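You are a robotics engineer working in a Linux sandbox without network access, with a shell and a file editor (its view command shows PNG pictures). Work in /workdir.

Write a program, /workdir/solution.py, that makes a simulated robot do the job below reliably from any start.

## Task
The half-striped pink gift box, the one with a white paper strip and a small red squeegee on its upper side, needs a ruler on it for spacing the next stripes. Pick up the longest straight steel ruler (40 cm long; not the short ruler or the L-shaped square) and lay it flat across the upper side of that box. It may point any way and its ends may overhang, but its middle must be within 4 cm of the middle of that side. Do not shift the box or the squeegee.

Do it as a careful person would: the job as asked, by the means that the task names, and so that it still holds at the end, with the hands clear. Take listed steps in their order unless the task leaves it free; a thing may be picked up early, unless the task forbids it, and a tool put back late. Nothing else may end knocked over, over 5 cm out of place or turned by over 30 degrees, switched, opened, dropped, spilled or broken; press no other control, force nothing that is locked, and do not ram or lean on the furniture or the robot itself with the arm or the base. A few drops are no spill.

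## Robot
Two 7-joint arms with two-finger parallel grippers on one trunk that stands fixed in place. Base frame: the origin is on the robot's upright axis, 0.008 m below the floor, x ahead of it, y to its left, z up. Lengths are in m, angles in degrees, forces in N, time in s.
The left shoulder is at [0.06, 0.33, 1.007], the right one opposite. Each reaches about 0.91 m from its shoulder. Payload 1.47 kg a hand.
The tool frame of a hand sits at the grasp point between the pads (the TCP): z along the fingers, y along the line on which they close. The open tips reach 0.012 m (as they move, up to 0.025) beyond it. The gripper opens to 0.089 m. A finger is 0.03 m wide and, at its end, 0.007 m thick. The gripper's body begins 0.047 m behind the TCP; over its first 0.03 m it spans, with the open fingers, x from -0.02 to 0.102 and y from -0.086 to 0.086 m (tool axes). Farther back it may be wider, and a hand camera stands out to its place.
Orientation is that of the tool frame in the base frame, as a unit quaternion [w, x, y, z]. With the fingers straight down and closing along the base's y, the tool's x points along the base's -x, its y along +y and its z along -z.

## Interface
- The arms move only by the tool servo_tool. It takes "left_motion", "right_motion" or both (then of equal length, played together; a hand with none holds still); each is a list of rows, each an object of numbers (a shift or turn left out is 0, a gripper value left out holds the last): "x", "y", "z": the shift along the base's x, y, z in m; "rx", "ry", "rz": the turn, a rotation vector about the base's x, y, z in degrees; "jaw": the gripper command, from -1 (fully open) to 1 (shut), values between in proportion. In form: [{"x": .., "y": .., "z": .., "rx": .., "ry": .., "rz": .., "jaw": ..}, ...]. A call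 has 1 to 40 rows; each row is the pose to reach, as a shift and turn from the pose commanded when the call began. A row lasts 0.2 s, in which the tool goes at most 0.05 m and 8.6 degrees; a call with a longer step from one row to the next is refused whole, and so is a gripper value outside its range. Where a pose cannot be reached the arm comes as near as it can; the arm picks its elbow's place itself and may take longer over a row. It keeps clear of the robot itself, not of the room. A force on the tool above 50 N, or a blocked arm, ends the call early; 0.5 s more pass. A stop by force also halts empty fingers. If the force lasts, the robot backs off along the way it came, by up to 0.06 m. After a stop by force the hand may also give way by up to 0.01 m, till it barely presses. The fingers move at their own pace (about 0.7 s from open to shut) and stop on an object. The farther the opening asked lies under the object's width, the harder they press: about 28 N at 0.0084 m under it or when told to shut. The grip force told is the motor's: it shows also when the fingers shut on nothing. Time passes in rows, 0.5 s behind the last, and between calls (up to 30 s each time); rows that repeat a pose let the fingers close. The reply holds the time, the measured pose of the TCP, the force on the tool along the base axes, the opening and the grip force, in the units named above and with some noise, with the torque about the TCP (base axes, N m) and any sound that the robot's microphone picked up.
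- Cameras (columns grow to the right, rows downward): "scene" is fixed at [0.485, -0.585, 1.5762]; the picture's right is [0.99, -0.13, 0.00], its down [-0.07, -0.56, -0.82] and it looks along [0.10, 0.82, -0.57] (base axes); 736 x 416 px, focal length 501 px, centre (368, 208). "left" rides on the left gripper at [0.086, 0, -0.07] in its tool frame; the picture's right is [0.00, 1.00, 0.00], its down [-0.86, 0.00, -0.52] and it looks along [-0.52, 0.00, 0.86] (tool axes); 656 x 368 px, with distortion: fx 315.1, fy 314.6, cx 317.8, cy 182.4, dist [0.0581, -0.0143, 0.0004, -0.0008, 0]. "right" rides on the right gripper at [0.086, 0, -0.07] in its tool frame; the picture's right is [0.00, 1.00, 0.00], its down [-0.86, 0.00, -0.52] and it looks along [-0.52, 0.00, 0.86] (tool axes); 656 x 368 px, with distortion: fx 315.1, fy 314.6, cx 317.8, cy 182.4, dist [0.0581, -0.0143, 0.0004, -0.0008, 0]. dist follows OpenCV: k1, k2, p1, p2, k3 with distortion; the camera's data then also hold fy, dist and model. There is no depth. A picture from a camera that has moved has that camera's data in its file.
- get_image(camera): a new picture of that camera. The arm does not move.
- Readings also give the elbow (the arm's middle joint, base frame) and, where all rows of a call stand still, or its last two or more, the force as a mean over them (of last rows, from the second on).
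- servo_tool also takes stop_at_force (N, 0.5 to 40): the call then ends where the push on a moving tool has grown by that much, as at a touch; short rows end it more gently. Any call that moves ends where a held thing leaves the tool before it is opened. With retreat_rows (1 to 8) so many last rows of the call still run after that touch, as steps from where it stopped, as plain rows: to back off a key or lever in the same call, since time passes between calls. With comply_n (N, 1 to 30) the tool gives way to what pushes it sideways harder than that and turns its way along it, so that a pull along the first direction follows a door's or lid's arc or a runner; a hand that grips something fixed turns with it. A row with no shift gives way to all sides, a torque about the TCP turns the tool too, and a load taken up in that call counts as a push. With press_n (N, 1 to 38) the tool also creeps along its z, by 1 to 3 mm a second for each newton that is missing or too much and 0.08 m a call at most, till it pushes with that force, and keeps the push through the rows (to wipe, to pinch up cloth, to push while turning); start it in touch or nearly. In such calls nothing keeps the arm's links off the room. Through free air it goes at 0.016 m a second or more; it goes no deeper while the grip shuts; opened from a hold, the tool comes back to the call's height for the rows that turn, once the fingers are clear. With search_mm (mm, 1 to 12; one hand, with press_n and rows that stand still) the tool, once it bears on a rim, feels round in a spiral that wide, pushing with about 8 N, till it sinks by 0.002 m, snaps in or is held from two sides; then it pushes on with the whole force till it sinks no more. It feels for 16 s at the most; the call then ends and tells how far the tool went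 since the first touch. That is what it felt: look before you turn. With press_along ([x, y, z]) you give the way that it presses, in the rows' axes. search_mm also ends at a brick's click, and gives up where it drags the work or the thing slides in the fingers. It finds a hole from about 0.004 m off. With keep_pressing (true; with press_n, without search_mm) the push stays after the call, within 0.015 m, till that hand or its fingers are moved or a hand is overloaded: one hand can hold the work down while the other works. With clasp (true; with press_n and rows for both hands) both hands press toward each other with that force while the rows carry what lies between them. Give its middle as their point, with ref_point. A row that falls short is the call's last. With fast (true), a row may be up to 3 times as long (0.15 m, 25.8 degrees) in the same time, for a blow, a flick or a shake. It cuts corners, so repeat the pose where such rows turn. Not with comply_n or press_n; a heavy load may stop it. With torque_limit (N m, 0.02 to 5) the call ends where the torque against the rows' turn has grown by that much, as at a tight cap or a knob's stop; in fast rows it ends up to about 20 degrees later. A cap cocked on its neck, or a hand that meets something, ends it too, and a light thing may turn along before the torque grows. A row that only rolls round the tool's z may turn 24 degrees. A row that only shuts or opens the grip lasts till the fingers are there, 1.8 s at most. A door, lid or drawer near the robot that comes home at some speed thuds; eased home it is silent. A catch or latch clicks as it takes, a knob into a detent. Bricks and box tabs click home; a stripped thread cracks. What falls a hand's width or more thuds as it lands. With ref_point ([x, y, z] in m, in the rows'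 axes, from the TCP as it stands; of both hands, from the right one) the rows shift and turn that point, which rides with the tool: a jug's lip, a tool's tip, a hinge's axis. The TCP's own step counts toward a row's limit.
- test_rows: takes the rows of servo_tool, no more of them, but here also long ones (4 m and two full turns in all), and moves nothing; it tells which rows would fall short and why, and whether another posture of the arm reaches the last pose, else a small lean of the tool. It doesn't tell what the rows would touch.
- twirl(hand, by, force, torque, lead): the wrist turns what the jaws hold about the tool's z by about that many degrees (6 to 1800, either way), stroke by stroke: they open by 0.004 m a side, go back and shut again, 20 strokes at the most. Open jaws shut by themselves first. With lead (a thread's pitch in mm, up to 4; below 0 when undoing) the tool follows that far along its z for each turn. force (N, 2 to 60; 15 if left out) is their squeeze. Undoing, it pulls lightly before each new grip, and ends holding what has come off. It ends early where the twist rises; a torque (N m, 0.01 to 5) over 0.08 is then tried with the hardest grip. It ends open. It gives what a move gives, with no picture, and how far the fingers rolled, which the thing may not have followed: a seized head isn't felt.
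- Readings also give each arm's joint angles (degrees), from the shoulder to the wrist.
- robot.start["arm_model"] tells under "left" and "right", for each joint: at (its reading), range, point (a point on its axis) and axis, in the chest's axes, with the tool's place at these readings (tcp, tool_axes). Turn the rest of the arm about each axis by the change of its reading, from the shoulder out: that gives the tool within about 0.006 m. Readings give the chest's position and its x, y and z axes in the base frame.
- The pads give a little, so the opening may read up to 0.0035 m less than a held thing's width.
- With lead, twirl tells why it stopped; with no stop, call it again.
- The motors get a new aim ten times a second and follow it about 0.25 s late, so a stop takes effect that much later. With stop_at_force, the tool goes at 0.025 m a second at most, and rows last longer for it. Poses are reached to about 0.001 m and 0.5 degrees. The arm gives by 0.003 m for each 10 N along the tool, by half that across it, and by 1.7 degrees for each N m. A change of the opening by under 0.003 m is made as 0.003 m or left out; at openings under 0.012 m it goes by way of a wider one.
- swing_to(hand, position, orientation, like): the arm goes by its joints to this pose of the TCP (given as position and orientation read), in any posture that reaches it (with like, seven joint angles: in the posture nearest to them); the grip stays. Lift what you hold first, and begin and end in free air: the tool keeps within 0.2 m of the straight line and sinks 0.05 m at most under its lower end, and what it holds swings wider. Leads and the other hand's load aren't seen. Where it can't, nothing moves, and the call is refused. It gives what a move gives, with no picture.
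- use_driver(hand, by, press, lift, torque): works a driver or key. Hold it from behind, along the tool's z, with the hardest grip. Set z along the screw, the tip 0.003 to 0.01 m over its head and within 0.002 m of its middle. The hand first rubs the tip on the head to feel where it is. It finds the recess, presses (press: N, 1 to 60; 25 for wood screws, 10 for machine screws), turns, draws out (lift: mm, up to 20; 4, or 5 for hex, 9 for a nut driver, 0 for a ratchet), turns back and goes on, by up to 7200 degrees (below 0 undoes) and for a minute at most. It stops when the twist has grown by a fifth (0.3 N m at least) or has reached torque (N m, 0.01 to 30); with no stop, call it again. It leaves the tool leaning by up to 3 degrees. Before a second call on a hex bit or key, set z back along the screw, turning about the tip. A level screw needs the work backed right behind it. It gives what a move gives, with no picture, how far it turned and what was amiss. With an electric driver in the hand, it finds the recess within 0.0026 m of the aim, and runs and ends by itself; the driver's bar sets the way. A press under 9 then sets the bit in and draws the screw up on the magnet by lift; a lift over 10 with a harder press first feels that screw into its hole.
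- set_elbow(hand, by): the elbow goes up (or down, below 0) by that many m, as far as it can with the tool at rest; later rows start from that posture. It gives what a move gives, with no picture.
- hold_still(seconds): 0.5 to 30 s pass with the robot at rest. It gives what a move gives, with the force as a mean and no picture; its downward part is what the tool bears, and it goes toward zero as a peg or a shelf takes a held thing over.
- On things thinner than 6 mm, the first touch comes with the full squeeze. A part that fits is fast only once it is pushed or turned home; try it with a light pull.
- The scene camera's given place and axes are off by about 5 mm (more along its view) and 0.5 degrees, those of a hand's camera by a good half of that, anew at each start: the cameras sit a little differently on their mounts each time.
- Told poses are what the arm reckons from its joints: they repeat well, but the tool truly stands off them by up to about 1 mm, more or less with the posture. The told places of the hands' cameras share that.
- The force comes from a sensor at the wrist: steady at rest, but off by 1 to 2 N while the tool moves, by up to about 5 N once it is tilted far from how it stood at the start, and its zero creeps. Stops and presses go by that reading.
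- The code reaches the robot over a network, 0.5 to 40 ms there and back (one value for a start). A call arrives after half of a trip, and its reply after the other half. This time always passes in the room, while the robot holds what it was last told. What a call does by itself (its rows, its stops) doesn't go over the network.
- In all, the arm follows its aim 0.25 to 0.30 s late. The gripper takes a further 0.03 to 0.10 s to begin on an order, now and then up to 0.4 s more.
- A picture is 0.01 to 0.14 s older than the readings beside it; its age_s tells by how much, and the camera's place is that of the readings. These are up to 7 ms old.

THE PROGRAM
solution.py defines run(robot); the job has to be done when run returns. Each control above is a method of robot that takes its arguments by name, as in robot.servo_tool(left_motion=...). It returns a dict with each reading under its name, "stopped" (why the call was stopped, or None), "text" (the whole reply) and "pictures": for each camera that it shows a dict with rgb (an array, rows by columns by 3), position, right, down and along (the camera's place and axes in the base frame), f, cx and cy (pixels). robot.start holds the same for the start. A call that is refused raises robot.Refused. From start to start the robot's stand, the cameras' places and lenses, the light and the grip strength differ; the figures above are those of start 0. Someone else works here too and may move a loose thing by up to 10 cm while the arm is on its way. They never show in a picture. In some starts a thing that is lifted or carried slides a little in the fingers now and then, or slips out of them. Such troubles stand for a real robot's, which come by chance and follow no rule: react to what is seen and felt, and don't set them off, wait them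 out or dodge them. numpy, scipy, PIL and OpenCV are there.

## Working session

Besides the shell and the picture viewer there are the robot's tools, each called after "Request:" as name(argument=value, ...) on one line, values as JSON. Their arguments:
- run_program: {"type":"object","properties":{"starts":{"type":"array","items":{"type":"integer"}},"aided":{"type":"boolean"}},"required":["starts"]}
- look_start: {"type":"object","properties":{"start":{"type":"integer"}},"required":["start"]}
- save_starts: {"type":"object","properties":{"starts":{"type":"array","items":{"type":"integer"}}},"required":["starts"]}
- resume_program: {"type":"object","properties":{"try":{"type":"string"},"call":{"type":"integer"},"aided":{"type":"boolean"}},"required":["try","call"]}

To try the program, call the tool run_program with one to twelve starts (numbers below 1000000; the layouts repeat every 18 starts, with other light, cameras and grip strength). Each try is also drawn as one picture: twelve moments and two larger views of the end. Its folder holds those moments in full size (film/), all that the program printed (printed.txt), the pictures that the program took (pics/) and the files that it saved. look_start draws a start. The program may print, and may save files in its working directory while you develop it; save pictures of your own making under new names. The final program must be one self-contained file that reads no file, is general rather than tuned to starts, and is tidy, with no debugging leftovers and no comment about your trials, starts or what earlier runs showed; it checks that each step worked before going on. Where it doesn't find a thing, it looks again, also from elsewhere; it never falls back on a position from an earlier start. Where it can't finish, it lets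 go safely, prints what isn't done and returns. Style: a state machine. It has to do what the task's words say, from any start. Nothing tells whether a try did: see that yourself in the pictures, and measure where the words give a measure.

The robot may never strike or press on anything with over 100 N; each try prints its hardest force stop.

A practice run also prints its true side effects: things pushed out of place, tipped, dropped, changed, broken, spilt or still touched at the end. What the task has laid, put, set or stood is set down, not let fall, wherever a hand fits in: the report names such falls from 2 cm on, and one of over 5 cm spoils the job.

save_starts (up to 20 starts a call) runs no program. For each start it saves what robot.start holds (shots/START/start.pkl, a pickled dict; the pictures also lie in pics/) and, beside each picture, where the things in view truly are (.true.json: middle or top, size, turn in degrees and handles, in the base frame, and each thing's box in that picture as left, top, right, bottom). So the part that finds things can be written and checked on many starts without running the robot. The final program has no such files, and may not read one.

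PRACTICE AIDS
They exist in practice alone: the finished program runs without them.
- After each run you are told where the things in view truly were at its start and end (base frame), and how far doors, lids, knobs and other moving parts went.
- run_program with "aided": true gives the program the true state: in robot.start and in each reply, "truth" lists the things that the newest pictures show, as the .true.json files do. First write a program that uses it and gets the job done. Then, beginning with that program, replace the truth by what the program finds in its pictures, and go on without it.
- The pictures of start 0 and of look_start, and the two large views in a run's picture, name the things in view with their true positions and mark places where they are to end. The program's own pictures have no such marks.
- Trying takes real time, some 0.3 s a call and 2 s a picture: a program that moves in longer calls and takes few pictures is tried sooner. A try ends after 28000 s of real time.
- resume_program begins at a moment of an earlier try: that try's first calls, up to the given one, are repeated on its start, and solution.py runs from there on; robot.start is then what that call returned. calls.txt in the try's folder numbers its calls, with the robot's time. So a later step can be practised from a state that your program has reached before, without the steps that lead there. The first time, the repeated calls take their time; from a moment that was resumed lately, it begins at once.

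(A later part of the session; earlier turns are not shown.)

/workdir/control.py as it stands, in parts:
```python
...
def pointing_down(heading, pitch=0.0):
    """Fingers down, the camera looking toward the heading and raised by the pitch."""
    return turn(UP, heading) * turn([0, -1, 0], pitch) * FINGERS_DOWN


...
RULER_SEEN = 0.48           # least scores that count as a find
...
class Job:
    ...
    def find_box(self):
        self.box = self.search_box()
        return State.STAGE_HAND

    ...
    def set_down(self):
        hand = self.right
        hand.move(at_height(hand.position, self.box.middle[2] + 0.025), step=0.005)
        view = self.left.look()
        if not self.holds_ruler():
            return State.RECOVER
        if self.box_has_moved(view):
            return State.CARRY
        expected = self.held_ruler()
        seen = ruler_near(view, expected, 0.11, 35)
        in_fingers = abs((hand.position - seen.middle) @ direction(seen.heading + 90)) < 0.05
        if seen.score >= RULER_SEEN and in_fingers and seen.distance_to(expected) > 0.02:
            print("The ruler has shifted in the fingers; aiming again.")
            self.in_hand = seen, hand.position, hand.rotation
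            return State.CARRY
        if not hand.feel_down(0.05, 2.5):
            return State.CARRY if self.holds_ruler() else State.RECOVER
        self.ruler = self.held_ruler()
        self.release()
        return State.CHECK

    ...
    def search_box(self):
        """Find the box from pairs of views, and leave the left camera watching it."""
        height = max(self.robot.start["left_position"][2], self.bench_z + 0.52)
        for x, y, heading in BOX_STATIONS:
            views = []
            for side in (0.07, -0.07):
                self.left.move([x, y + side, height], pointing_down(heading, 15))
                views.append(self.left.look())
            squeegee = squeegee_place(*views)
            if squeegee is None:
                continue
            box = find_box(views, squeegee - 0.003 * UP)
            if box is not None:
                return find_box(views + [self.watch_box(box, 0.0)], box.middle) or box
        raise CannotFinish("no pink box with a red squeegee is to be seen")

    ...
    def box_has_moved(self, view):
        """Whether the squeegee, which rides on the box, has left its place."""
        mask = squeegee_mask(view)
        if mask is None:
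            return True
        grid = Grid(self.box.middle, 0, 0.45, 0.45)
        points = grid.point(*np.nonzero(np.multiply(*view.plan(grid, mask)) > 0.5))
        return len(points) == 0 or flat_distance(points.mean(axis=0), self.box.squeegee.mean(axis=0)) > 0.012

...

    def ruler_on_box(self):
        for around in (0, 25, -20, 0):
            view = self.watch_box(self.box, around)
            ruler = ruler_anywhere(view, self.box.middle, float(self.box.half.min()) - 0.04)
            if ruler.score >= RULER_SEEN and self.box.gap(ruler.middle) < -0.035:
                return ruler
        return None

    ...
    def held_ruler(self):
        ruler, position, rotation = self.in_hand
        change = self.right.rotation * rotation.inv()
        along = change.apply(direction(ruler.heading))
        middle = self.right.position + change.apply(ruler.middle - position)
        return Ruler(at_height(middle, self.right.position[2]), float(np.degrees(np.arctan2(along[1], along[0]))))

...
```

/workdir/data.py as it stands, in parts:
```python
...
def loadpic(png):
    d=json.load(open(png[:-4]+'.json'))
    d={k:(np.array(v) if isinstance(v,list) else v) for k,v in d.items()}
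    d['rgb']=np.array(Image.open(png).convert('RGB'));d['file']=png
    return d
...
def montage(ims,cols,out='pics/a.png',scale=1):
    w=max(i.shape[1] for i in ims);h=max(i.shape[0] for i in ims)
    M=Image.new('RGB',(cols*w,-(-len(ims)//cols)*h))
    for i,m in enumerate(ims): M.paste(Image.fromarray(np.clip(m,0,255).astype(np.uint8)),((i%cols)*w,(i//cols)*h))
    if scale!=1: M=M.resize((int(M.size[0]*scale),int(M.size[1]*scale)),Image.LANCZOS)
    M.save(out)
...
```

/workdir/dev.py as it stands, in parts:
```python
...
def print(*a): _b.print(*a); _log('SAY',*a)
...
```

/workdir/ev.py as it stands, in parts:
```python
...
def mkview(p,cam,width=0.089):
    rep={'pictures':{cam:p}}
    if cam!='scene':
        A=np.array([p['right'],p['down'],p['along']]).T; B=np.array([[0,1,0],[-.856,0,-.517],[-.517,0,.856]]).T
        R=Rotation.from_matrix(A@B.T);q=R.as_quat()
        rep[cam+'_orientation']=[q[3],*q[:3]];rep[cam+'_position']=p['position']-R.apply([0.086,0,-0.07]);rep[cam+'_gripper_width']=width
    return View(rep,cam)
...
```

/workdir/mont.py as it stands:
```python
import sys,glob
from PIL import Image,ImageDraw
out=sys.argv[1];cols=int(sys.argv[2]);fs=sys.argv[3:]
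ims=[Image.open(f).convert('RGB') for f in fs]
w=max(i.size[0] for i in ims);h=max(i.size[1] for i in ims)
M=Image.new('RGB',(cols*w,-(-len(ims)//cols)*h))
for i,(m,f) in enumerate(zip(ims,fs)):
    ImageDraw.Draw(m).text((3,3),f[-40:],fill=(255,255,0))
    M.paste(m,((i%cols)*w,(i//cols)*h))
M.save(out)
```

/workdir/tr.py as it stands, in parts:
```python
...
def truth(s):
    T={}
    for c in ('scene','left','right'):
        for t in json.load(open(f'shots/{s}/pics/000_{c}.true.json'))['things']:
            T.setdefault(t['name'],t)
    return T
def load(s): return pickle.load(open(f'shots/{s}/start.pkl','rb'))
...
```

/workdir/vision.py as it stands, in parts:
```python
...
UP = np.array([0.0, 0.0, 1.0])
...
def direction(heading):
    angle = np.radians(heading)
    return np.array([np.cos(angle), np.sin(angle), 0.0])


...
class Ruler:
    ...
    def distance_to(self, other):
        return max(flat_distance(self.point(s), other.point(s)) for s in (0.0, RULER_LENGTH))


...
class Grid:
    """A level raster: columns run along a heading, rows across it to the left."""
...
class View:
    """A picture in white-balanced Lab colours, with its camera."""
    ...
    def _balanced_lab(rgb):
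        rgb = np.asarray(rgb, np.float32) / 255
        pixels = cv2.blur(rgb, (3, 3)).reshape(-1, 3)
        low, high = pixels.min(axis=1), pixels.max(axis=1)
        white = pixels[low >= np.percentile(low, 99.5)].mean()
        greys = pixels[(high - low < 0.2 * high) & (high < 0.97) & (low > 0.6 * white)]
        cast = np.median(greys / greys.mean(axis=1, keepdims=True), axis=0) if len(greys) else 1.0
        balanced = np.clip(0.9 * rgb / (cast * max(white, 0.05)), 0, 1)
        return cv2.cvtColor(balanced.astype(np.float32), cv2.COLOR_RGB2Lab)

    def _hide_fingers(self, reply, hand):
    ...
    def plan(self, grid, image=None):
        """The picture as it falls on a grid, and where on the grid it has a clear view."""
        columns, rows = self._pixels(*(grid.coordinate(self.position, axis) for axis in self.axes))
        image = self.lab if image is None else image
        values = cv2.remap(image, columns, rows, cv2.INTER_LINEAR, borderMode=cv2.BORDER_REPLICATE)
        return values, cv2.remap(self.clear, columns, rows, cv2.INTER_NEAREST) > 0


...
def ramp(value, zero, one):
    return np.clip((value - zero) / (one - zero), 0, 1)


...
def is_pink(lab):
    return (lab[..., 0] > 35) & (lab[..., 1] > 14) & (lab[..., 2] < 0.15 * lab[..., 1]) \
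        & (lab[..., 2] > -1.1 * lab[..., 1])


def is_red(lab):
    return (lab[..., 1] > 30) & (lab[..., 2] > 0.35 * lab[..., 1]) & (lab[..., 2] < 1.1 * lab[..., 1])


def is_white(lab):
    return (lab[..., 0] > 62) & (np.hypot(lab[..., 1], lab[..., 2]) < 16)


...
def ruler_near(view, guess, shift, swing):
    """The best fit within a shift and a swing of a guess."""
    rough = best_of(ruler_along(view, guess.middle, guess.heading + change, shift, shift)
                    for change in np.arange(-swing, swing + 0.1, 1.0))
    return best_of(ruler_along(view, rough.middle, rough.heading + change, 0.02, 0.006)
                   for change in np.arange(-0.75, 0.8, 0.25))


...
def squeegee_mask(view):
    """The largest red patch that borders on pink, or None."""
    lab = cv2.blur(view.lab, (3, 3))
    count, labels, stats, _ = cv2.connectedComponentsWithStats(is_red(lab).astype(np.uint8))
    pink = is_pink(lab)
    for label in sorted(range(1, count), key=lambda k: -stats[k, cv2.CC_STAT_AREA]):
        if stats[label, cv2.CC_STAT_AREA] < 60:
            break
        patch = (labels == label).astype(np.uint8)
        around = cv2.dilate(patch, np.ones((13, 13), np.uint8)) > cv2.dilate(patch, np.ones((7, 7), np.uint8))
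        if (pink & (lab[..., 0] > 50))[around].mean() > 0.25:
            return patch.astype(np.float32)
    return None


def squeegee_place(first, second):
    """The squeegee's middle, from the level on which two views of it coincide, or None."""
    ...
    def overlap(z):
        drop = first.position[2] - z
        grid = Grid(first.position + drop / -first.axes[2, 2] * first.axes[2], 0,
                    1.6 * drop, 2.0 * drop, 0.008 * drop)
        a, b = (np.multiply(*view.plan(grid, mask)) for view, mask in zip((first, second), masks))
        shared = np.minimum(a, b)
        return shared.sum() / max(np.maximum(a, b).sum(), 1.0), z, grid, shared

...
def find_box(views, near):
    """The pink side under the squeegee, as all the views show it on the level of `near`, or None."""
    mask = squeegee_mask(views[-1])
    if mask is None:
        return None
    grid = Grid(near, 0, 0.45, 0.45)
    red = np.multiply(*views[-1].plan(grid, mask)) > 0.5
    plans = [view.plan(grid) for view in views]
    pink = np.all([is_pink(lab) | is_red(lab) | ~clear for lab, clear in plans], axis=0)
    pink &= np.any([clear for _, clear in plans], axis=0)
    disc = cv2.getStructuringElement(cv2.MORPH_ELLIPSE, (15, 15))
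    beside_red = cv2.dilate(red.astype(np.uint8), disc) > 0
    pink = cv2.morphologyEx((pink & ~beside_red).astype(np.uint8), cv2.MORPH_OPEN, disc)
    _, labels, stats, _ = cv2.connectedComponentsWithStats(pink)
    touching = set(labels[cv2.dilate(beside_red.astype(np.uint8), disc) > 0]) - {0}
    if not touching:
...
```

View /workdir/pics/a.png

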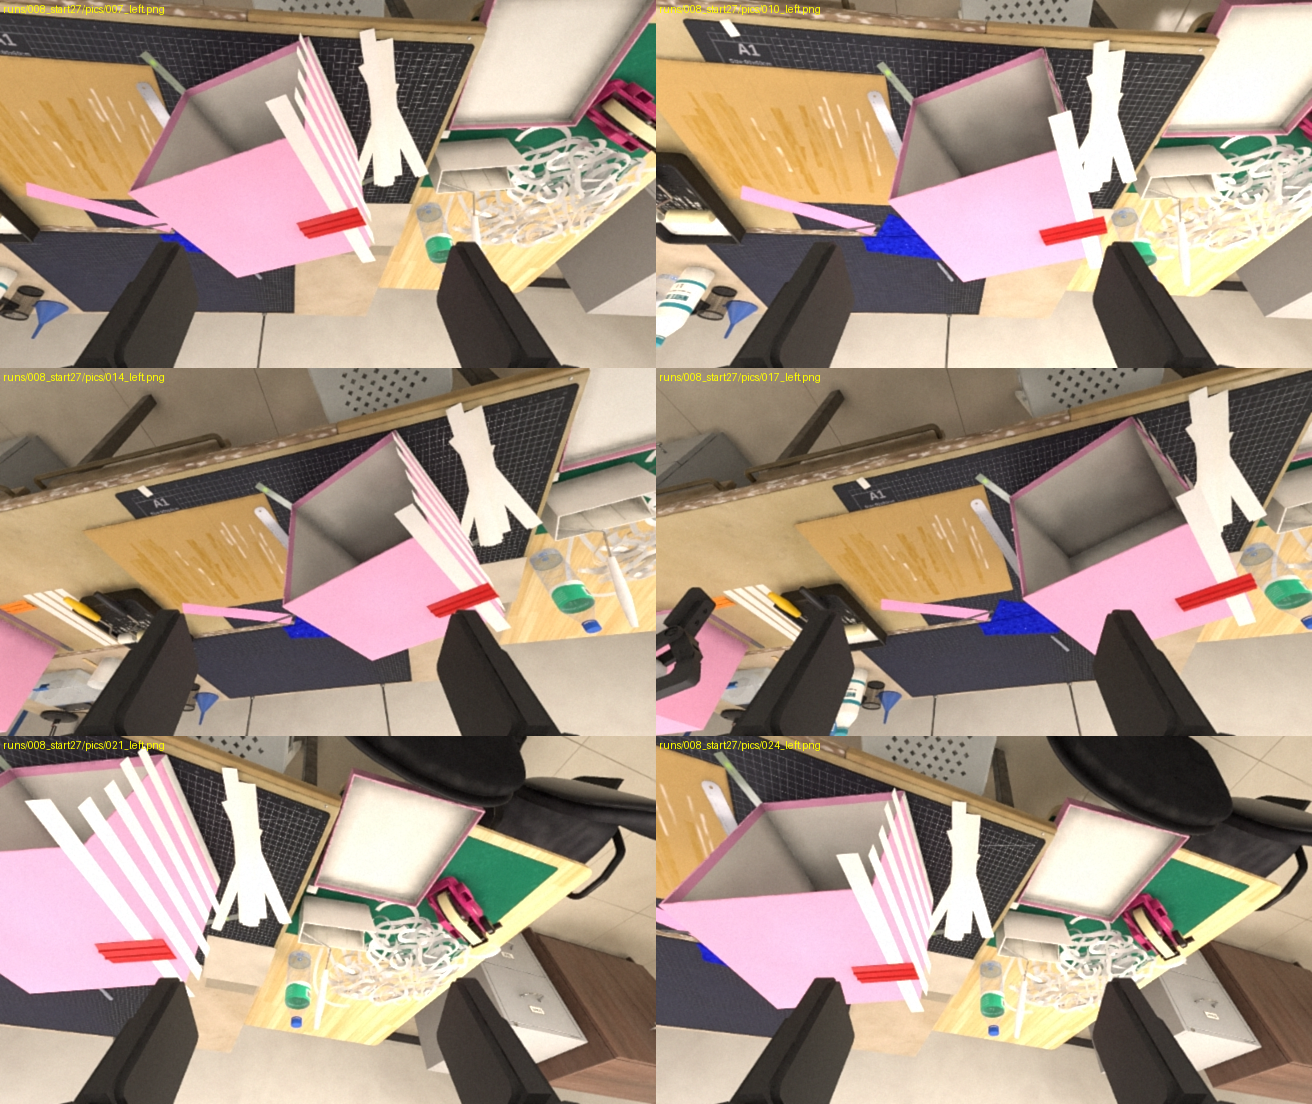

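```bash
cd /workdir && cat > dbg.py <<'E'
from ev import *
ims=[]
for n in ('007','010','014','017','021','024'):
    v=mkview(loadpic(f'runs/008_start27/pics/{n}_left.png'),'left')
    lab = cv2.blur(v.lab, (3, 3))
    count, labels, stats, _ = cv2.connectedComponentsWithStats(is_red(lab).astype(np.uint8))
    pink = is_pink(lab)
    o=[]
    for label in sorted(range(1, count), key=lambda k: -stats[k, cv2.CC_STAT_AREA])[:3]:
        patch = (labels == label).astype(np.uint8)
        around = cv2.dilate(patch, np.ones((13, 13), np.uint8)) > cv2.dilate(patch, np.ones((7, 7), np.uint8))
        o.append((stats[label].tolist(),round((pink & (lab[..., 0] > 50))[around].mean(),2),round(is_white(lab)[around].mean(),2),lab[patch>0].mean(0).round()))
    print(n,o)
    im=v.camera['rgb'].copy()//3; im[pink]=(255,0,255); im[is_red(lab)]=(255,0,0); im[is_white(lab)]=(200,200,200); im[v.clear==0]//=2
    ims.append(im)
montage(ims,2)
E
python dbg.py
```

```text
007 [([300, 208, 65, 30, 1053], np.float64(0.62), np.float64(0.35), array([44., 54., 30.], dtype=float32))]
010 [([385, 217, 66, 27, 985], np.float64(0.03), np.float64(0.32), array([46., 58., 35.], dtype=float32))]
014 [([429, 215, 69, 34, 981], np.float64(0.43), np.float64(0.41), array([42., 53., 31.], dtype=float32))]
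017 [([521, 206, 80, 36, 1161], np.float64(0.54), np.float64(0.36), array([42., 53., 33.], dtype=float32))]
021 [([99, 205, 75, 21, 1205], np.float64(0.38), np.float64(0.21), array([49., 53., 26.], dtype=float32))]
024 [([198, 228, 64, 18, 887], np.float64(0.37), np.float64(0.3), array([47., 55., 30.], dtype=float32))]
```

View /workdir/pics/a.png

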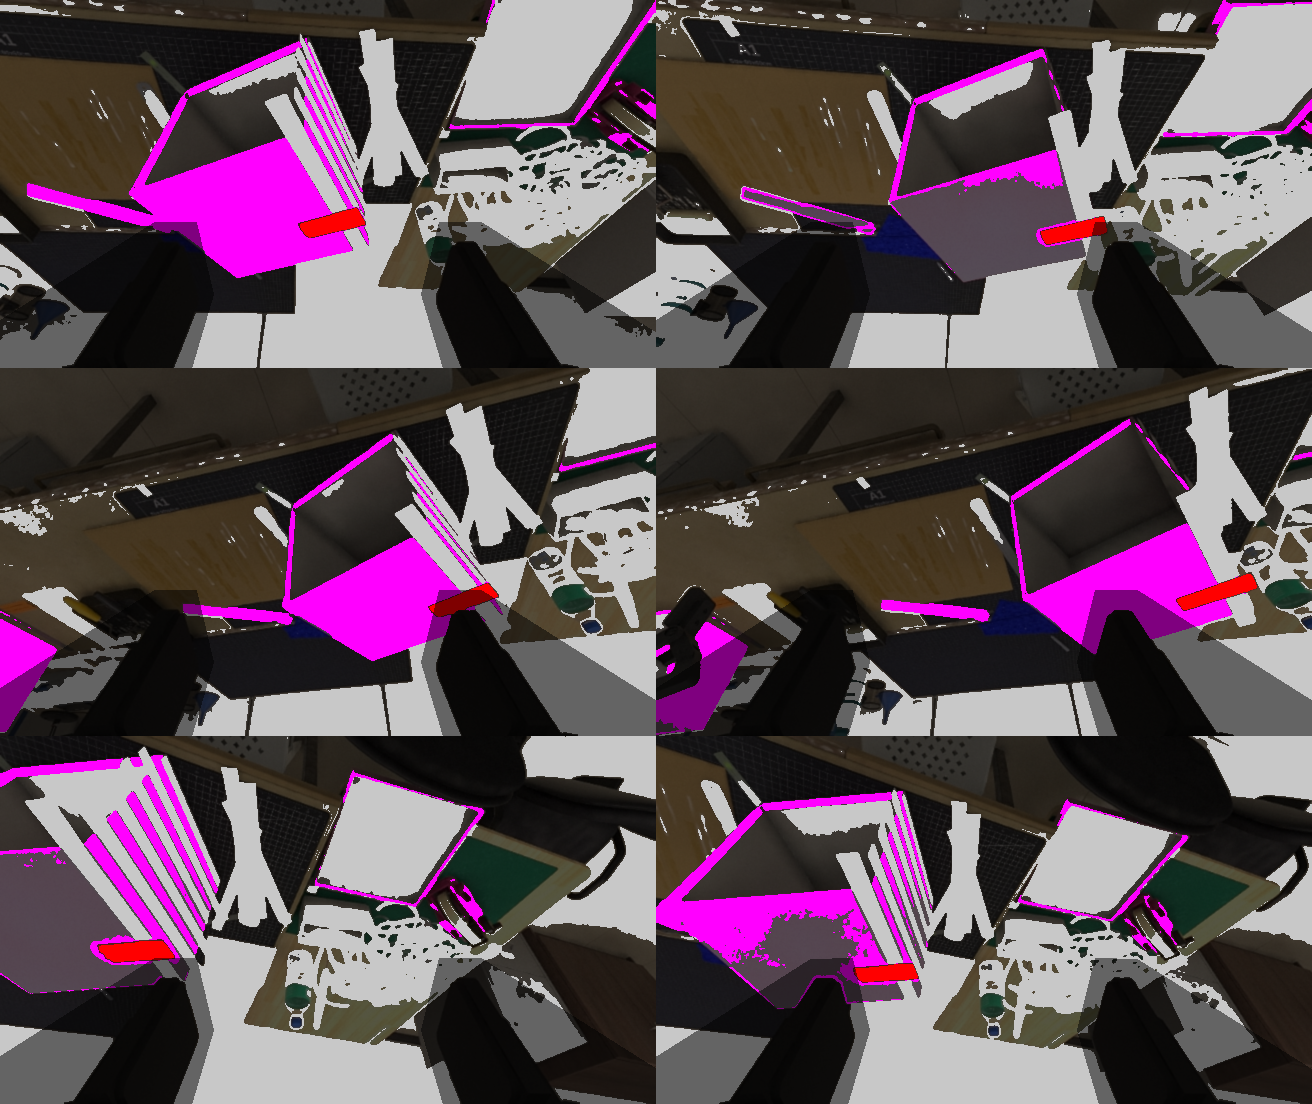

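Request:
save_starts(starts=[2000,2001,2002,2003,2004,2005,2006,2007,2008,2009,2010,2011,2012,2013,2014,2015,2016,2017,2018,2019])

```text
shots/2000: start.pkl, pics/000_scene.true.json, pics/000_right.true.json, pics/000_left.true.json
shots/2001: start.pkl, pics/000_scene.true.json, pics/000_right.true.json, pics/000_left.true.json
shots/2002: start.pkl, pics/000_scene.true.json, pics/000_right.true.json, pics/000_left.true.json
shots/2003: start.pkl, pics/000_scene.true.json, pics/000_right.true.json, pics/000_left.true.json
shots/2004: start.pkl, pics/000_scene.true.json, pics/000_right.true.json, pics/000_left.true.json
shots/2005: start.pkl, pics/000_scene.true.json, pics/000_right.true.json, pics/000_left.true.json
shots/2006: start.pkl, pics/000_scene.true.json, pics/000_right.true.json, pics/000_left.true.json
shots/2007: start.pkl, pics/000_scene.true.json, pics/000_right.true.json, pics/000_left.true.json
shots/2008: start.pkl, pics/000_scene.true.json, pics/000_right.true.json, pics/000_left.true.json
shots/2009: start.pkl, pics/000_scene.true.json, pics/000_right.true.json, pics/000_left.true.json
shots/2010: start.pkl, pics/000_scene.true.json, pics/000_right.true.json, pics/000_left.true.json
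shots/2011: start.pkl, pics/000_scene.true.json, pics/000_right.true.json, pics/000_left.true.json
shots/2012: start.pkl, pics/000_scene.true.json, pics/000_right.true.json, pics/000_left.true.json
shots/2013: start.pkl, pics/000_scene.true.json, pics/000_right.true.json, pics/000_left.true.json
shots/2014: start.pkl, pics/000_scene.true.json, pics/000_right.true.json, pics/000_left.true.json
shots/2015: start.pkl, pics/000_scene.true.json, pics/000_right.true.json, pics/000_left.true.json
shots/2016: start.pkl, pics/000_scene.true.json, pics/000_right.true.json, pics/000_left.true.json
shots/2017: start.pkl, pics/000_scene.true.json, pics/000_right.true.json, pics/000_left.true.json
shots/2018: start.pkl, pics/000_scene.true.json, pics/000_right.true.json, pics/000_left.true.json
shots/2019: start.pkl, pics/000_scene.true.json, pics/000_right.true.json, pics/000_left.true.json
```

```bash
cd /workdir && cat tr.py; grep -v ' mv ' runs/008_start16/log.txt; echo; grep -v ' mv ' runs/008_start12/log.txt
```

```text
import json,pickle,sys,glob,numpy as np
def truth(s):
    T={}
    for c in ('scene','left','right'):
        for t in json.load(open(f'shots/{s}/pics/000_{c}.true.json'))['things']:
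            T.setdefault(t['name'],t)
    return T
def load(s): return pickle.load(open(f'shots/{s}/start.pkl','rb'))
if __name__=='__main__':
  for s in range(18):
    T=truth(s);d=load(s)
    print(s,list(T) if s==0 else '', d['left_position'],d['right_position'],d['pictures']['scene']['position'],d['pictures']['scene']['along'],d['pictures']['scene']['f'])
    for n in T:
        if 'strip end' in n: continue
        t=T[n];print('    ',n,t.get('centre',t.get('top')),t.get('size'),t.get('yaw'),t.get('tilt'),t.get('foot_top_z'))
STATE measure_bench
   bench_height 0.7964999999999999
STATE find_box
   squeegee_place [0.629  0.2944 1.0661]
   find_box (array([0.6398, 0.1847, 1.0631]), 26.6, array([0.2791, 0.2718]))
   find_box (array([0.6397, 0.185 , 1.0631]), 26.6, array([0.2791, 0.2709]))
STATE stage_hand
STATE find_ruler
   ruler_anywhere Ruler(middle=array([ 0.7603, -0.0201,  0.7965]), heading=13.25, score=0.8271462321281433)
   ruler_near Ruler(middle=array([ 0.7561, -0.0108,  0.7965]), heading=13.0, score=0.8765221834182739) off 0.0111
   find_bench_edge BenchEdge(heading=0.0, offset=0.42468999999999996)
STATE slide
   plan_stroke (array([ 0.6859, -0.027 ,  0.821 ]), array([ 0.,  0., -1.]), array([-0.2246, -0.1047, -0.    ]), 0.0)
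   band_in_place 0.8940367265181108
STATE find_ruler
   ruler_near Ruler(middle=array([ 0.5339, -0.1042,  0.8003]), heading=19.75, score=0.6625275611877441) off 0.0345
   find_bench_edge BenchEdge(heading=1.0, offset=0.4230672749111153)
STATE grip
   band_in_place 0.3868904113769531
SAY A close look doesn't show the ruler where it was.
SAY No grip on the ruler; looking for it again.
STATE recover
STATE stage_hand
STATE find_ruler
   ruler_near Ruler(middle=array([ 0.5358, -0.1035,  0.8003]), heading=20.5, score=0.7818549871444702) off 0.0033
   find_bench_edge BenchEdge(heading=0.5, offset=0.42502256185971815)
STATE grip
STATE lift
STATE carry
STATE set_down
   ruler_near Ruler(middle=array([0.637 , 0.163 , 1.0878]), heading=26.922577245280273, score=0.626783013343811) off 0.013
STATE check
   ruler_anywhere Ruler(middle=array([0.6393, 0.1614, 1.0631]), heading=26.5, score=0.7088305354118347)
SAY Done: the ruler lies on the box, 2.4 cm from the middle of its upper side.

STATE measure_bench
   bench_height 0.7985999999999999
STATE find_box
   squeegee_place None
   squeegee_place None
   squeegee_place [0.6429 0.3666 1.0744]
   find_box (array([0.6516, 0.2622, 1.0714]), 24.4, array([0.2748, 0.2695]))
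   find_box (array([0.6504, 0.2628, 1.0714]), 24.4, array([0.2726, 0.2676]))
STATE stage_hand
STATE find_ruler
   ruler_anywhere Ruler(middle=array([0.7721, 0.0538, 0.7986]), heading=11.25, score=0.8628650307655334)
   ruler_near Ruler(middle=array([0.7659, 0.0546, 0.7986]), heading=11.0, score=0.880064070224762) off 0.0067
   find_bench_edge BenchEdge(heading=-2.5, offset=0.43309303174883307)
STATE slide
   plan_stroke (array([0.6657, 0.0351, 0.8231]), array([ 0.,  0., -1.]), array([-0.2024, -0.0393, -0.    ]), 0.0)
   band_in_place 0.9121028582255045
STATE find_ruler
   ruler_near Ruler(middle=array([0.5694, 0.0163, 0.7992]), heading=10.25, score=0.730134129524231) off 0.0066
   find_bench_edge BenchEdge(heading=-1.0, offset=0.4342846140417322)
STATE slide
   plan_stroke (array([0.4985, 0.0035, 0.8237]), array([ 0.,  0., -1.]), array([-0.0267, -0.0048, -0.    ]), 0.0)
   band_in_place 0.880681221945244
STATE find_ruler
   ruler_near Ruler(middle=array([0.545 , 0.0098, 0.7982]), heading=9.5, score=0.7027040123939514) off 0.0051
   find_bench_edge BenchEdge(heading=-2.0, offset=0.4341431028647261)
STATE grip
   band_in_place 0.6095555114746094
STATE lift
STATE carry
STATE set_down
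   ruler_near Ruler(middle=array([0.6568, 0.2527, 1.0959]), heading=23.45636303379728, score=0.6987696290016174) off 0.0117
STATE check
   ruler_anywhere Ruler(middle=array([0.6443, 0.247 , 1.0714]), heading=23.5, score=0.7583186626434326)
SAY Done: the ruler lies on the box, 1.7 cm from the middle of its upper side.
```

```bash
cd /workdir && ls runs/008_start16/pics/*.png runs/008_start12/pics/*left.png | tr '\n' ' '; grep -n ' mv r' runs/008_start16/log.txt | sed -n 6,20p; python mont.py pics/a.png 2 $(ls runs/008_start16/pics/*right.png | tail -n +3) $(ls runs/008_start16/pics/*left.png | tail -n 1);  python mont.py pics/b.png 2 $(ls runs/008_start12/pics/*left.png | sed -n 2,7p)
```

```text
runs/008_start12/pics/000_left.png runs/008_start12/pics/007_left.png runs/008_start12/pics/010_left.png runs/008_start12/pics/014_left.png runs/008_start12/pics/017_left.png runs/008_start12/pics/021_left.png runs/008_start12/pics/024_left.png runs/008_start12/pics/028_left.png runs/008_start12/pics/042_left.png runs/008_start12/pics/064_left.png runs/008_start12/pics/098_left.png runs/008_start12/pics/103_left.png runs/008_start12/pics/111_left.png runs/008_start16/pics/000_left.png runs/008_start16/pics/000_right.png runs/008_start16/pics/000_scene.png runs/008_start16/pics/003_right.png runs/008_start16/pics/007_left.png runs/008_start16/pics/010_left.png runs/008_start16/pics/014_left.png runs/008_start16/pics/019_scene.png runs/008_start16/pics/024_right.png runs/008_start16/pics/028_left.png runs/008_start16/pics/035_right.png runs/008_start16/pics/046_right.png runs/008_start16/pics/051_right.png runs/008_start16/pics/060_right.png runs/008_start16/pics/075_left.png runs/008_start16/pics/080_left.png runs/008_start16/pics/089_left.png 22:      mv r 28.5 [ 0.6862 -0.0672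  0.9013] F [0.7, 0.2, 0.4] w 0.0 15.7 [ 18  48   8  57  -6  75 103] 
23:      mv r 33.1 [ 0.6856 -0.0268  0.8428] F [-0.3, 0.1, 0.3] w 0.0 16.7 [ 22  55   8  55  -7  70 106] 
24:      mv r 38.9 [ 0.6858 -0.027   0.8249] F [0.2, 0.3, 0.6] w 0.0 16.4 [ 22  56   8  56  -7  68 106] row 21 (right hand): the force on the tool changed by as mu
25:      mv r 40.1 [ 0.6859 -0.0269  0.8248] F [0.1, 0.3, 0.8] w 0.0 14.5 [ 22  56   8  56  -7  68 106] row 4 (right hand): the force on the tool changed by as muc
27:      mv r 42.3 [ 0.6861 -0.0269  0.8246] F [-0.8, -0.3, 2.8] w 0.0 14.5 [ 22  56   8  56  -7  68 106] 
28:      mv r 51.9 [ 0.4616 -0.1315  0.822 ] F [1.0, 0.3, 2.4] w 0.0 16.2 [ 18   9   9 133  -3  38 106] 
29:      mv r 53.2 [ 0.461  -0.1318  0.8367] F [0.3, -0.2, -0.1] w 0.0 16.8 [ 18   7   9 132  -2  41 105] 
30:      mv r 54.4 [ 0.4609 -0.1715  0.9166] F [0.1, -0.4, 0.6] w 0.0 15.9 [ 15  -4   7 130   0  53  98] 
32:      mv r 56.5 [ 0.5319 -0.2453  1.1084] F [0.4, 0.1, 0.1] w 0.0 16.3 [  9   1   2  92   0  87 100] 
33:      mv r 58.5 [ 0.5317 -0.2457  1.1082] F [0.1, 0.0, -0.1] w 0.0888 0.1 [  9   1   2  92   0  87 100] 
37:      mv r 64.4 [ 0.3626 -0.2268  0.9808] F [0.0, -0.1, -0.1] w 0.04 0.0 [-12  -6 -19 155  71  99 119] 
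38:      mv r 65.7 [ 0.3612 -0.226   0.8798] F [-0.1, 0.0, 0.4] w 0.04 0.0 [-12  18 -17 150  72  99 100] 
44:      mv r 69.1 [ 0.3608 -0.2258  1.133 ] F [0.2, 0.1, -0.1] w 0.04 0.2 [-13 -30 -16 151  73 102 148] 
45:      mv r 70.3 [ 0.4009 -0.2805  1.1326] F [0.1, 0.0, 0.2] w 0.0888 0.0 [-13 -16 -22 138  71 108 144] 
47:      mv r 74.8 [ 0.5332 -0.2348  1.1083] F [0.2, -0.1, 0.1] w 0.0888 0.0 [  7   1   4  92   0  86 102] 
```

View /workdir/pics/a.png

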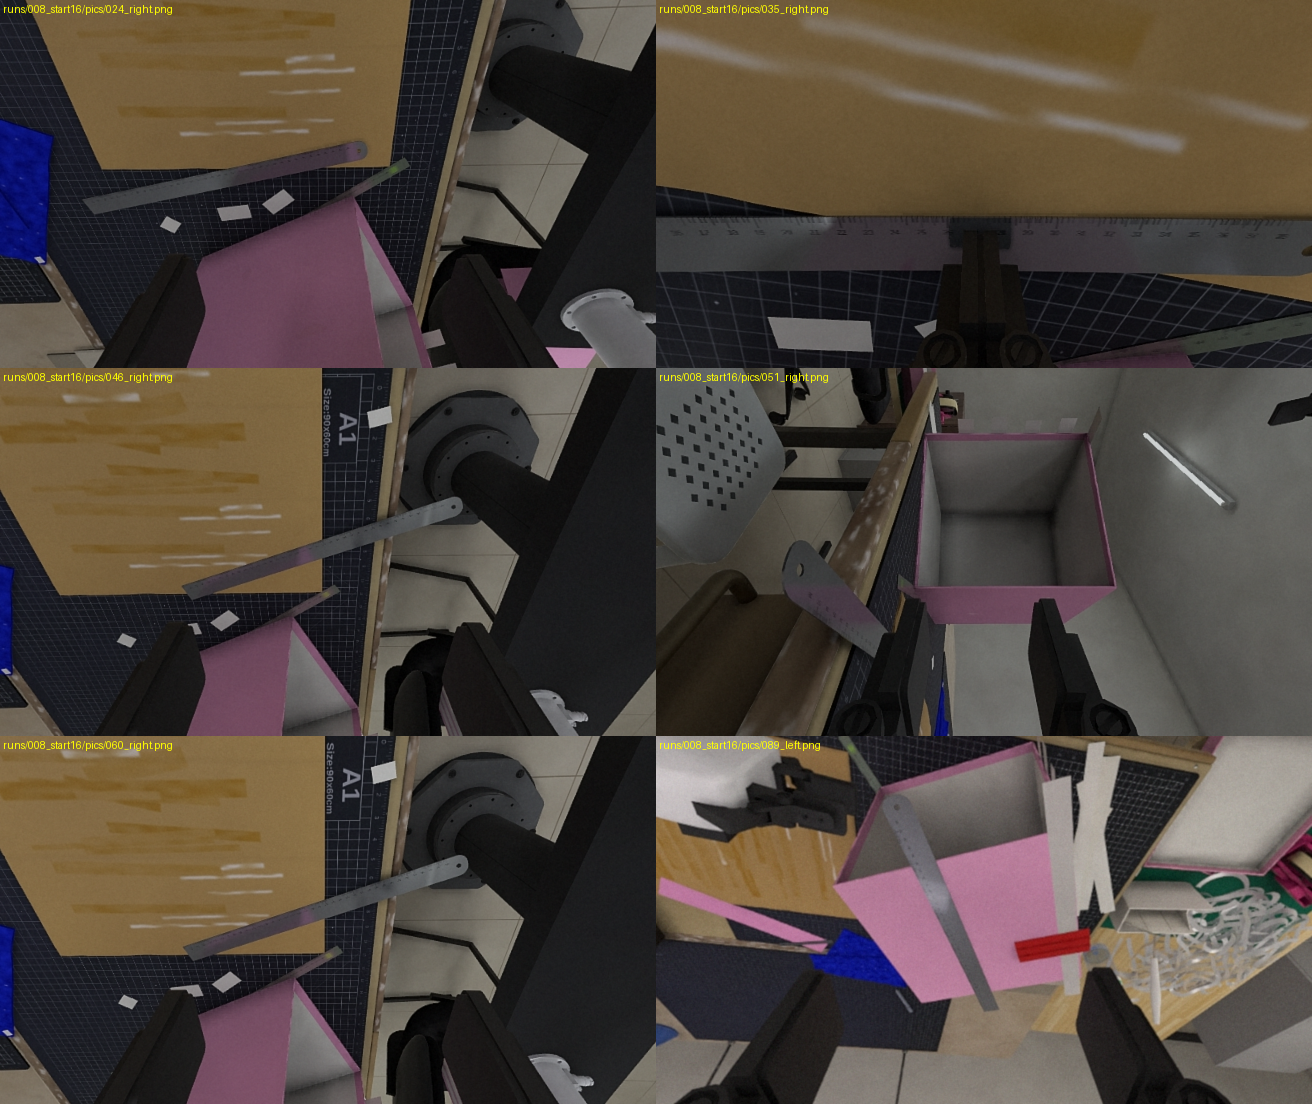

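View /workdir/pics/b.png

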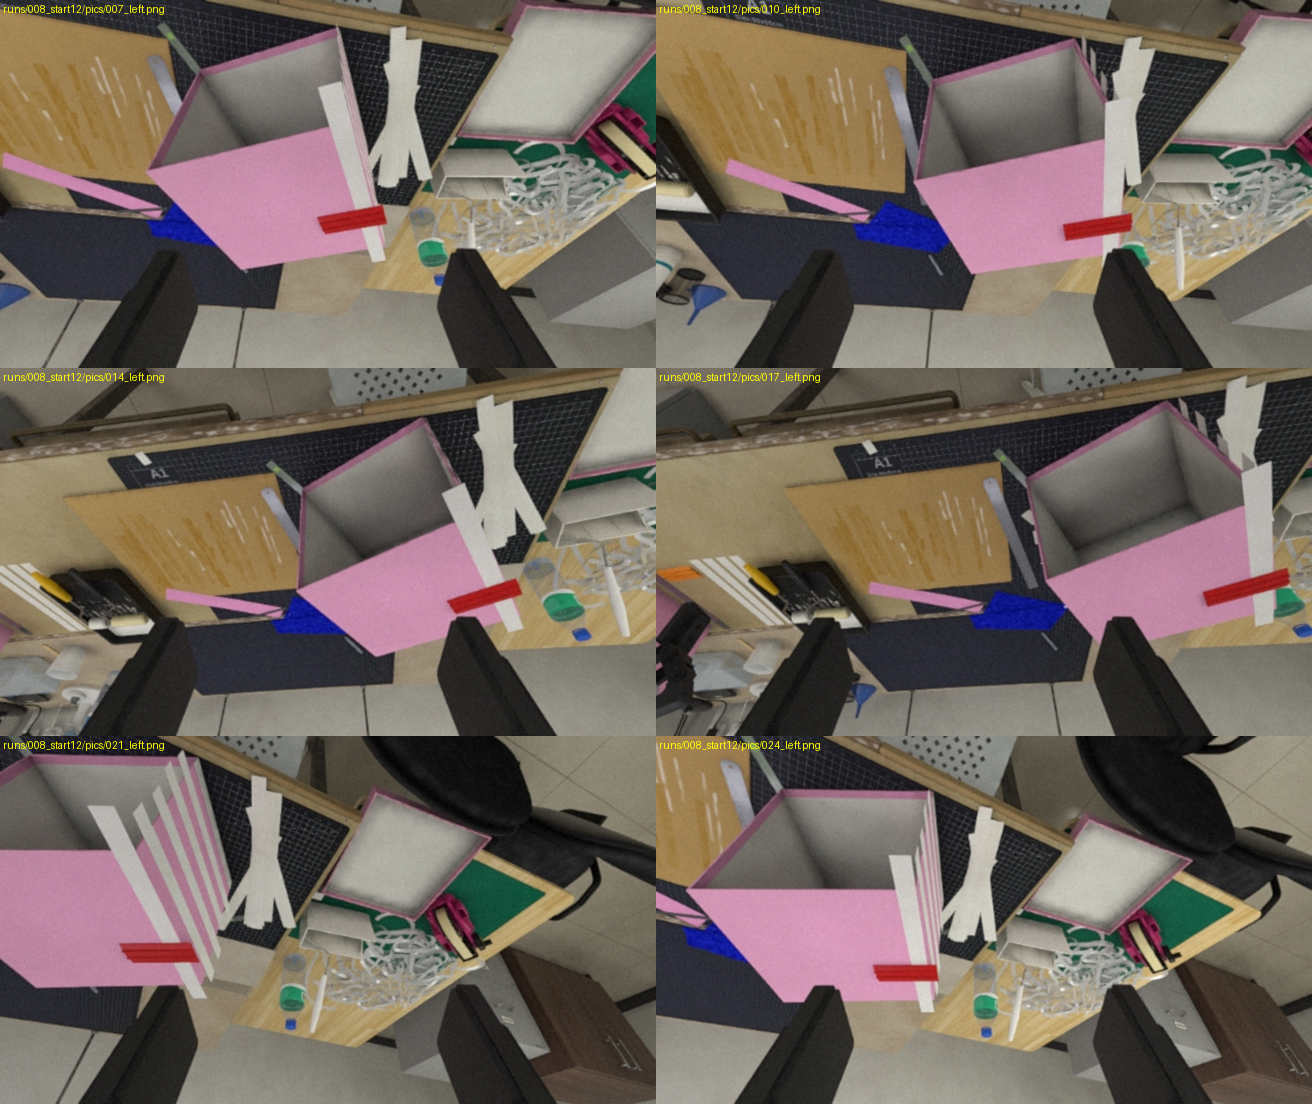

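```bash
cd /workdir && python - <<'E'
import re
s=open('vision.py').read()
s=s.replace('''        balanced = np.clip(0.9 * rgb / (cast * max(white, 0.05)), 0, 1)
        return cv2.cvtColor(balanced.astype(np.float32), cv2.COLOR_RGB2Lab)
''','''        balanced = 0.9 * rgb / (cast * max(white, 0.05))
        clipped = ramp(rgb, 0.93, 0.98)     # such a channel is at least as bright as the others
        balanced += clipped * (balanced.max(axis=2, keepdims=True) - balanced)
        return cv2.cvtColor(np.clip(balanced, 0, 1).astype(np.float32), cv2.COLOR_RGB2Lab)
''')
open('vision.py','w').write(s)
E
cat > col.py <<'E'
from ev import *
import os,glob
def stats(v,T):
    top=T['gift box upper side'];bc=np.array(top['top'])
    g=Grid(bc,top['yaw'],0.05,0.09);lab,cl=v.plan(g)
    if cl.sum()<200: return None
    p=lab[cl];
    raw=v.plan(g,v.camera['rgb'].astype(np.float32))[0][cl]
    m=squeegee_mask(v)
    return is_pink(p).mean(),np.median(p,0),np.median(raw,0),None if m is None else (m.sum(),np.median(v.lab[m>0],0),round(1-v.clear[m>0].mean(),2))
R=[]
for s in sorted(map(int,os.listdir('shots'))):
    d=tr.load(s);T=tr.truth(s)
    for c in ('left','right','scene'):
        r=stats(View(d,c),T)
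        if r: R.append((f'{s}{c}',)+r)
for run in glob.glob('runs/0[0-9][0-9]_*'):
    if int(run[5:8])<7: continue
    s=int(run.split('start')[1]);T=tr.truth(s%18)
    for f in sorted(glob.glob(run+'/pics/*left.png'))[1:4]+(sorted(glob.glob(run+'/pics/*left.png'))[4:7] if s in(12,27) else []):
        r=stats(mkview(loadpic(f),'left'),T)
        if r: R.append((f[5:],)+r)
print(len(R))
for key,name in ((lambda r:r[1],'frac'),(lambda r:r[2][1],'a'),(lambda r:r[2][2]/r[2][1],'hue lo'),(lambda r:-r[2][2]/r[2][1],'hue hi'),(lambda r:r[2][0],'L')):
    print(name)
    for r in sorted(R,key=key)[:5]: print('  ',*r)
print('no squeegee',[r[0] for r in R if r[4] is None])
Q=np.array([r[4][1] for r in R if r[4] is not None]);print(Q.min(0),Q.max(0),(Q[:,2]/Q[:,1]).min(),(Q[:,2]/Q[:,1]).max())
print([(r[0],r[4][2]) for r in R if r[4] is not None and r[4][2]>0.1 and 'start' in r[0]])
E
python col.py
```

```text
117
frac
   0left 1.0 [ 65.857  28.284 -12.56 ] [154.562 113.531 148.594] (np.float32(119.0), array([35.187, 52.812, 33.438], dtype=float32), np.float64(0.79))
   0scene 1.0 [ 74.736  29.893 -16.588] [215.158 161.205 209.988] (np.float32(411.0), array([42.029, 51.641, 27.016], dtype=float32), np.float64(0.0))
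   1left 1.0 [ 68.687  29.132 -12.541] [199.325 136.998 167.52 ] (np.float32(1052.0), array([36.584, 52.266, 34.625], dtype=float32), np.float64(0.46))
   1scene 1.0 [ 68.556  29.154 -16.034] [186.543 131.875 166.719] (np.float32(530.0), array([36.816, 52.812, 33.859], dtype=float32), np.float64(0.0))
   2left 1.0 [ 64.631  26.429 -11.895] [207.984 154.031 195.938] (np.float32(952.0), array([35.233, 49.195, 30.078], dtype=float32), np.float64(0.35))
a
   008_start27/pics/007_left.png 1.0 [ 76.901  25.132 -17.189] [254.664 192.312 221.496] (np.float32(1054.0), array([43.89 , 54.891, 32.641], dtype=float32), np.float64(0.0))
   008_start27/pics/014_left.png 1.0 [ 76.863  25.373 -17.348] [254.609 190.139 219.118] (np.float32(981.0), array([42.273, 54.703, 34.047], dtype=float32), np.float64(0.82))
   008_start27/pics/017_left.png 1.0 [ 76.739  25.587 -17.488] [254.613 191.029 220.62 ] (np.float32(1162.0), array([41.632, 55.   , 35.078], dtype=float32), np.float64(0.0))
   2017left 1.0 [ 75.591  25.871 -16.314] [254.844 189.406 227.075] (np.float32(1351.0), array([42.035, 57.125, 37.078], dtype=float32), np.float64(0.0))
   008_start27/pics/024_left.png 1.0 [ 81.148  26.374 -18.046] [254.641 207.281 238.653] (np.float32(889.0), array([46.912, 56.016, 32.062], dtype=float32), np.float64(0.01))
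hue lo
   008_start27/pics/024_left.png 1.0 [ 81.148  26.374 -18.046] [254.641 207.281 238.653] (np.float32(889.0), array([46.912, 56.016, 32.062], dtype=float32), np.float64(0.01))
   008_start27/pics/021_left.png 1.0 [ 82.08   26.551 -18.167] [254.625 210.188 241.561] (np.float32(1206.0), array([49.731, 54.312, 27.586], dtype=float32), np.float64(0.02))
   008_start27/pics/007_left.png 1.0 [ 76.901  25.132 -17.189] [254.664 192.312 221.496] (np.float32(1054.0), array([43.89 , 54.891, 32.641], dtype=float32), np.float64(0.0))
   008_start27/pics/014_left.png 1.0 [ 76.863  25.373 -17.348] [254.609 190.139 219.118] (np.float32(981.0), array([42.273, 54.703, 34.047], dtype=float32), np.float64(0.82))
   008_start27/pics/010_left.png 1.0 [ 84.954  27.733 -18.96 ] [254.625 218.156 251.252] (np.float32(986.0), array([46.231, 59.609, 37.453], dtype=float32), np.float64(0.16))
hue hi
   2013scene 1.0 [67.153 27.51  -8.728] [184.895 130.658 172.631] (np.float32(883.0), array([38.879, 47.031, 25.578], dtype=float32), np.float64(0.0))
   2010scene 1.0 [66.576 27.281 -9.608] [209.523 139.605 171.625] (np.float32(495.0), array([36.578, 51.156, 32.812], dtype=float32), np.float64(0.0))
   2004scene 1.0 [ 68.908  27.699 -10.562] [206.99  142.156 174.568] (np.float32(644.0), array([37.708, 51.102, 32.562], dtype=float32), np.float64(0.0))
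   2001scene 1.0 [ 68.     26.56  -10.509] [240.102 163.688 192.93 ] (np.float32(597.0), array([37.5  , 52.375, 33.781], dtype=float32), np.float64(0.0))
   2009scene 1.0 [ 71.234  28.582 -11.456] [209.357 148.828 186.865] (np.float32(429.0), array([39.929, 52.5  , 32.25 ], dtype=float32), np.float64(0.0))
L
   2left 1.0 [ 64.631  26.429 -11.895] [207.984 154.031 195.938] (np.float32(952.0), array([35.233, 49.195, 30.078], dtype=float32), np.float64(0.35))
   2014scene 1.0 [ 65.145  27.302 -11.818] [198.707 138.088 171.688] (np.float32(568.0), array([34.625, 50.203, 32.297], dtype=float32), np.float64(0.0))
   0left 1.0 [ 65.857  28.284 -12.56 ] [154.562 113.531 148.594] (np.float32(119.0), array([35.187, 52.812, 33.438], dtype=float32), np.float64(0.79))
   16scene 1.0 [ 65.932  27.376 -11.594] [198.219 143.035 178.879] (np.float32(414.0), array([35.678, 48.039, 28.875], dtype=float32), np.float64(0.0))
   2010scene 1.0 [66.576 27.281 -9.608] [209.523 139.605 171.625] (np.float32(495.0), array([36.578, 51.156, 32.812], dtype=float32), np.float64(0.0))
no squeegee ['11right', '13right', '15left', '2000left', '2018left']
[34.625 47.031 25.578] [49.731 59.609 38.344] 0.5079114 0.67865044
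[('008_start41/pics/010_left.png', np.float64(0.15)), ('008_start27/pics/010_left.png', np.float64(0.16)), ('008_start27/pics/014_left.png', np.float64(0.82)), ('008_start12/pics/010_left.png', np.float64(0.41)), ('008_start12/pics/014_left.png', np.float64(0.53)), ('008_start12/pics/021_left.png', np.float64(0.15))]
```

```bash
cd /workdir && python - <<'E'
s=open('vision.py').read()
def rep(a,b):
    global s
    assert s.count(a)==1,(s.count(a),a)
    s=s.replace(a,b)
rep('''    return (lab[..., 0] > 35) & (lab[..., 1] > 14) & (lab[..., 2] < 0.15 * lab[..., 1]) \\
        & (lab[..., 2] > -1.1 * lab[..., 1])
''','''    light, a, b = np.moveaxis(lab, -1, 0)
    return (light > 35) & (a > 14 - 8 * ramp(light, 75, 88)) & (b < 0.15 * a) & (b > -1.2 * a)
''')
rep('''    return (lab[..., 1] > 30) & (lab[..., 2] > 0.35 * lab[..., 1]) & (lab[..., 2] < 1.1 * lab[..., 1])
''','''    _, a, b = np.moveaxis(lab, -1, 0)
    return (a > 30) & (b > 0.28 * a) & (b < 1.1 * a)
''')
rep('''    return (lab[..., 0] > 62) & (np.hypot(lab[..., 1], lab[..., 2]) < 16)
''','''    light, a, b = np.moveaxis(lab, -1, 0)
    return (light > 62) & (np.hypot(a, b) < 16)
''')
rep('''    """The largest red patch that borders on pink, or None."""''','''    """The largest red patch that borders on pink and is wholly in the picture, or None."""''')
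rep('''        if (pink & (lab[..., 0] > 50))[around].mean() > 0.25:
''','''        if patch[1:-1, 1:-1].sum() == patch.sum() and (pink & (lab[..., 0] > 50))[around].mean() > 0.2:
''')
rep('''        a, b = (np.multiply(*view.plan(grid, mask)) for view, mask in zip((first, second), masks))
''','''        a, b = (view.plan(grid, mask)[0] for view, mask in zip((first, second), masks))
''')
rep('''    red = np.multiply(*views[-1].plan(grid, mask)) > 0.5
''','''    red = views[-1].plan(grid, mask)[0] > 0.5
''')
open('vision.py','w').write(s)
s=open('control.py').read()
rep('''np.nonzero(np.multiply(*view.plan(grid, mask)) > 0.5))''','''np.nonzero(view.plan(grid, mask)[0] > 0.5))''')
rep('''pointing_down(heading, 15))''','''pointing_down(heading, 24))''')
rep('''        expected = self.held_ruler()
        seen = ruler_near(view, expected, 0.11, 35)
        in_fingers = abs((hand.position - seen.middle) @ direction(seen.heading + 90)) < 0.05
        if seen.score >= RULER_SEEN and in_fingers and seen.distance_to(expected) > 0.02:
            print("The ruler has shifted in the fingers; aiming again.")
''','''        seen = self.ruler_in_fingers(view)
        if seen is not None and seen.distance_to(self.held_ruler()) > 0.012:
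            print("The ruler sits differently in the fingers; aiming again.")
''')
rep('''    def ruler_on_box(self):
''','''    def ruler_in_fingers(self, view):
        expected = self.held_ruler()
        seen = ruler_near(view, expected, 0.11, 35)
        if seen.score < RULER_SEEN or abs((self.right.position - seen.middle) @ direction(seen.heading + 90)) > 0.05:
            return None
        # A slight droop looks like a shift along the ruler, so a small one is discounted.
        along = direction(seen.heading)
        slid = (seen.middle - expected.middle) @ along
        return seen if abs(slid) > 0.02 else replace(seen, middle=seen.middle - slid * along)

    def ruler_on_box(self):
''')
open('control.py','w').write(s)
E
cat > boxev.py <<'E'
from ev import *
import glob
rng=np.random.default_rng(0)
def mod(p,g):
    p=dict(p);p['rgb']=np.clip(p['rgb']*g,0,255).astype(np.uint8);return p
for run in sorted(glob.glob('runs/0[0-9][0-9]_*')):
    if int(run[5:8])<int(sys.argv[1]): continue
    s=int(run.split('start')[1]);T=tr.truth(s%18);top=T['gift box upper side']
    bc=np.array(top['top'])+0.0205*direction(top['yaw']+180)
    fs=sorted(glob.glob(run+'/pics/*left.png'))[1:3];o=[]
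    if len(fs)<2: continue
    P=[loadpic(f) for f in fs]
    for g in (1,0.6,1.15,1.3,[1.1,0.95,1.1],[0.9,1,1.15],[1.15,1,0.85]):
        V=[mkview(mod(p,np.array(g)),'left') for p in P]
        sq=squeegee_place(*V)
        b=None if sq is None else find_box(V,sq-0.003*UP)
        o.append('noSQ' if sq is None else 'noBOX' if b is None else str(((b.middle-bc)*1e3).round().astype(int)))
    print(run[5:],*o)
E
python boxev.py 7
```

```text
007_start8 [8 2 1] [8 2 1] [8 2 1] [6 2 3] [6 2 2] [8 2 1] noSQ
008_start10 [-4 -4 -1] [-4 -4 -1] [-4 -3 -1] [-4 -4 -1] [-4 -4 -1] [-4 -4 -1] [-3 -3 -2]
008_start12 [3 0 0] [ 1 -1  1] [3 0 0] [3 0 0] [ 2 -1  0] [ 1 -1  1] noSQ
008_start13 [4 0 0] [4 0 0] [4 0 0] [4 0 0] [4 0 0] [ 11 -11  -1] [4 0 0]
008_start14 [ 7 -2 -4] [ 6 -2 -3] [ 6 -2 -3] [ 6 -2 -3] [ 8 -2 -5] [ 7 -2 -4] [ 7 -2 -4]
008_start15 [ 1  1 -3] [ 2  1 -3] [ 0  0 -2] [ 0  4 -3] [ 0  4 -3] [ 2  1 -3] [ 0 -1 -2]
008_start16 [ 9 -9 -7] [ 8 -9 -6] [ 9 -9 -7] [ 8 -9 -6] [ 8 -9 -6] [ 9 -9 -7] noSQ
008_start17 [ 6  1 -8] [ 6  1 -8] [ 5  1 -8] [ 6  1 -8] [ 6  1 -8] [ 6  1 -8] noSQ
008_start22 [-4 -1 -2] [-4 -1 -2] [-4 -2 -2] [-4 -1 -2] [-4 -1 -2] [-4 -1 -2] noSQ
008_start27 [-1 -3  1] noBOX noBOX noSQ [ 1 -3  0] [-31 -21   1] [ 2 -3  0]
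008_start41 [ 4  0 -7] [ 4  0 -7] [ 4  1 -7] [ 5  0 -7] [ 4  0 -7] [ 4  0 -7] [ 4 -1 -8]
```

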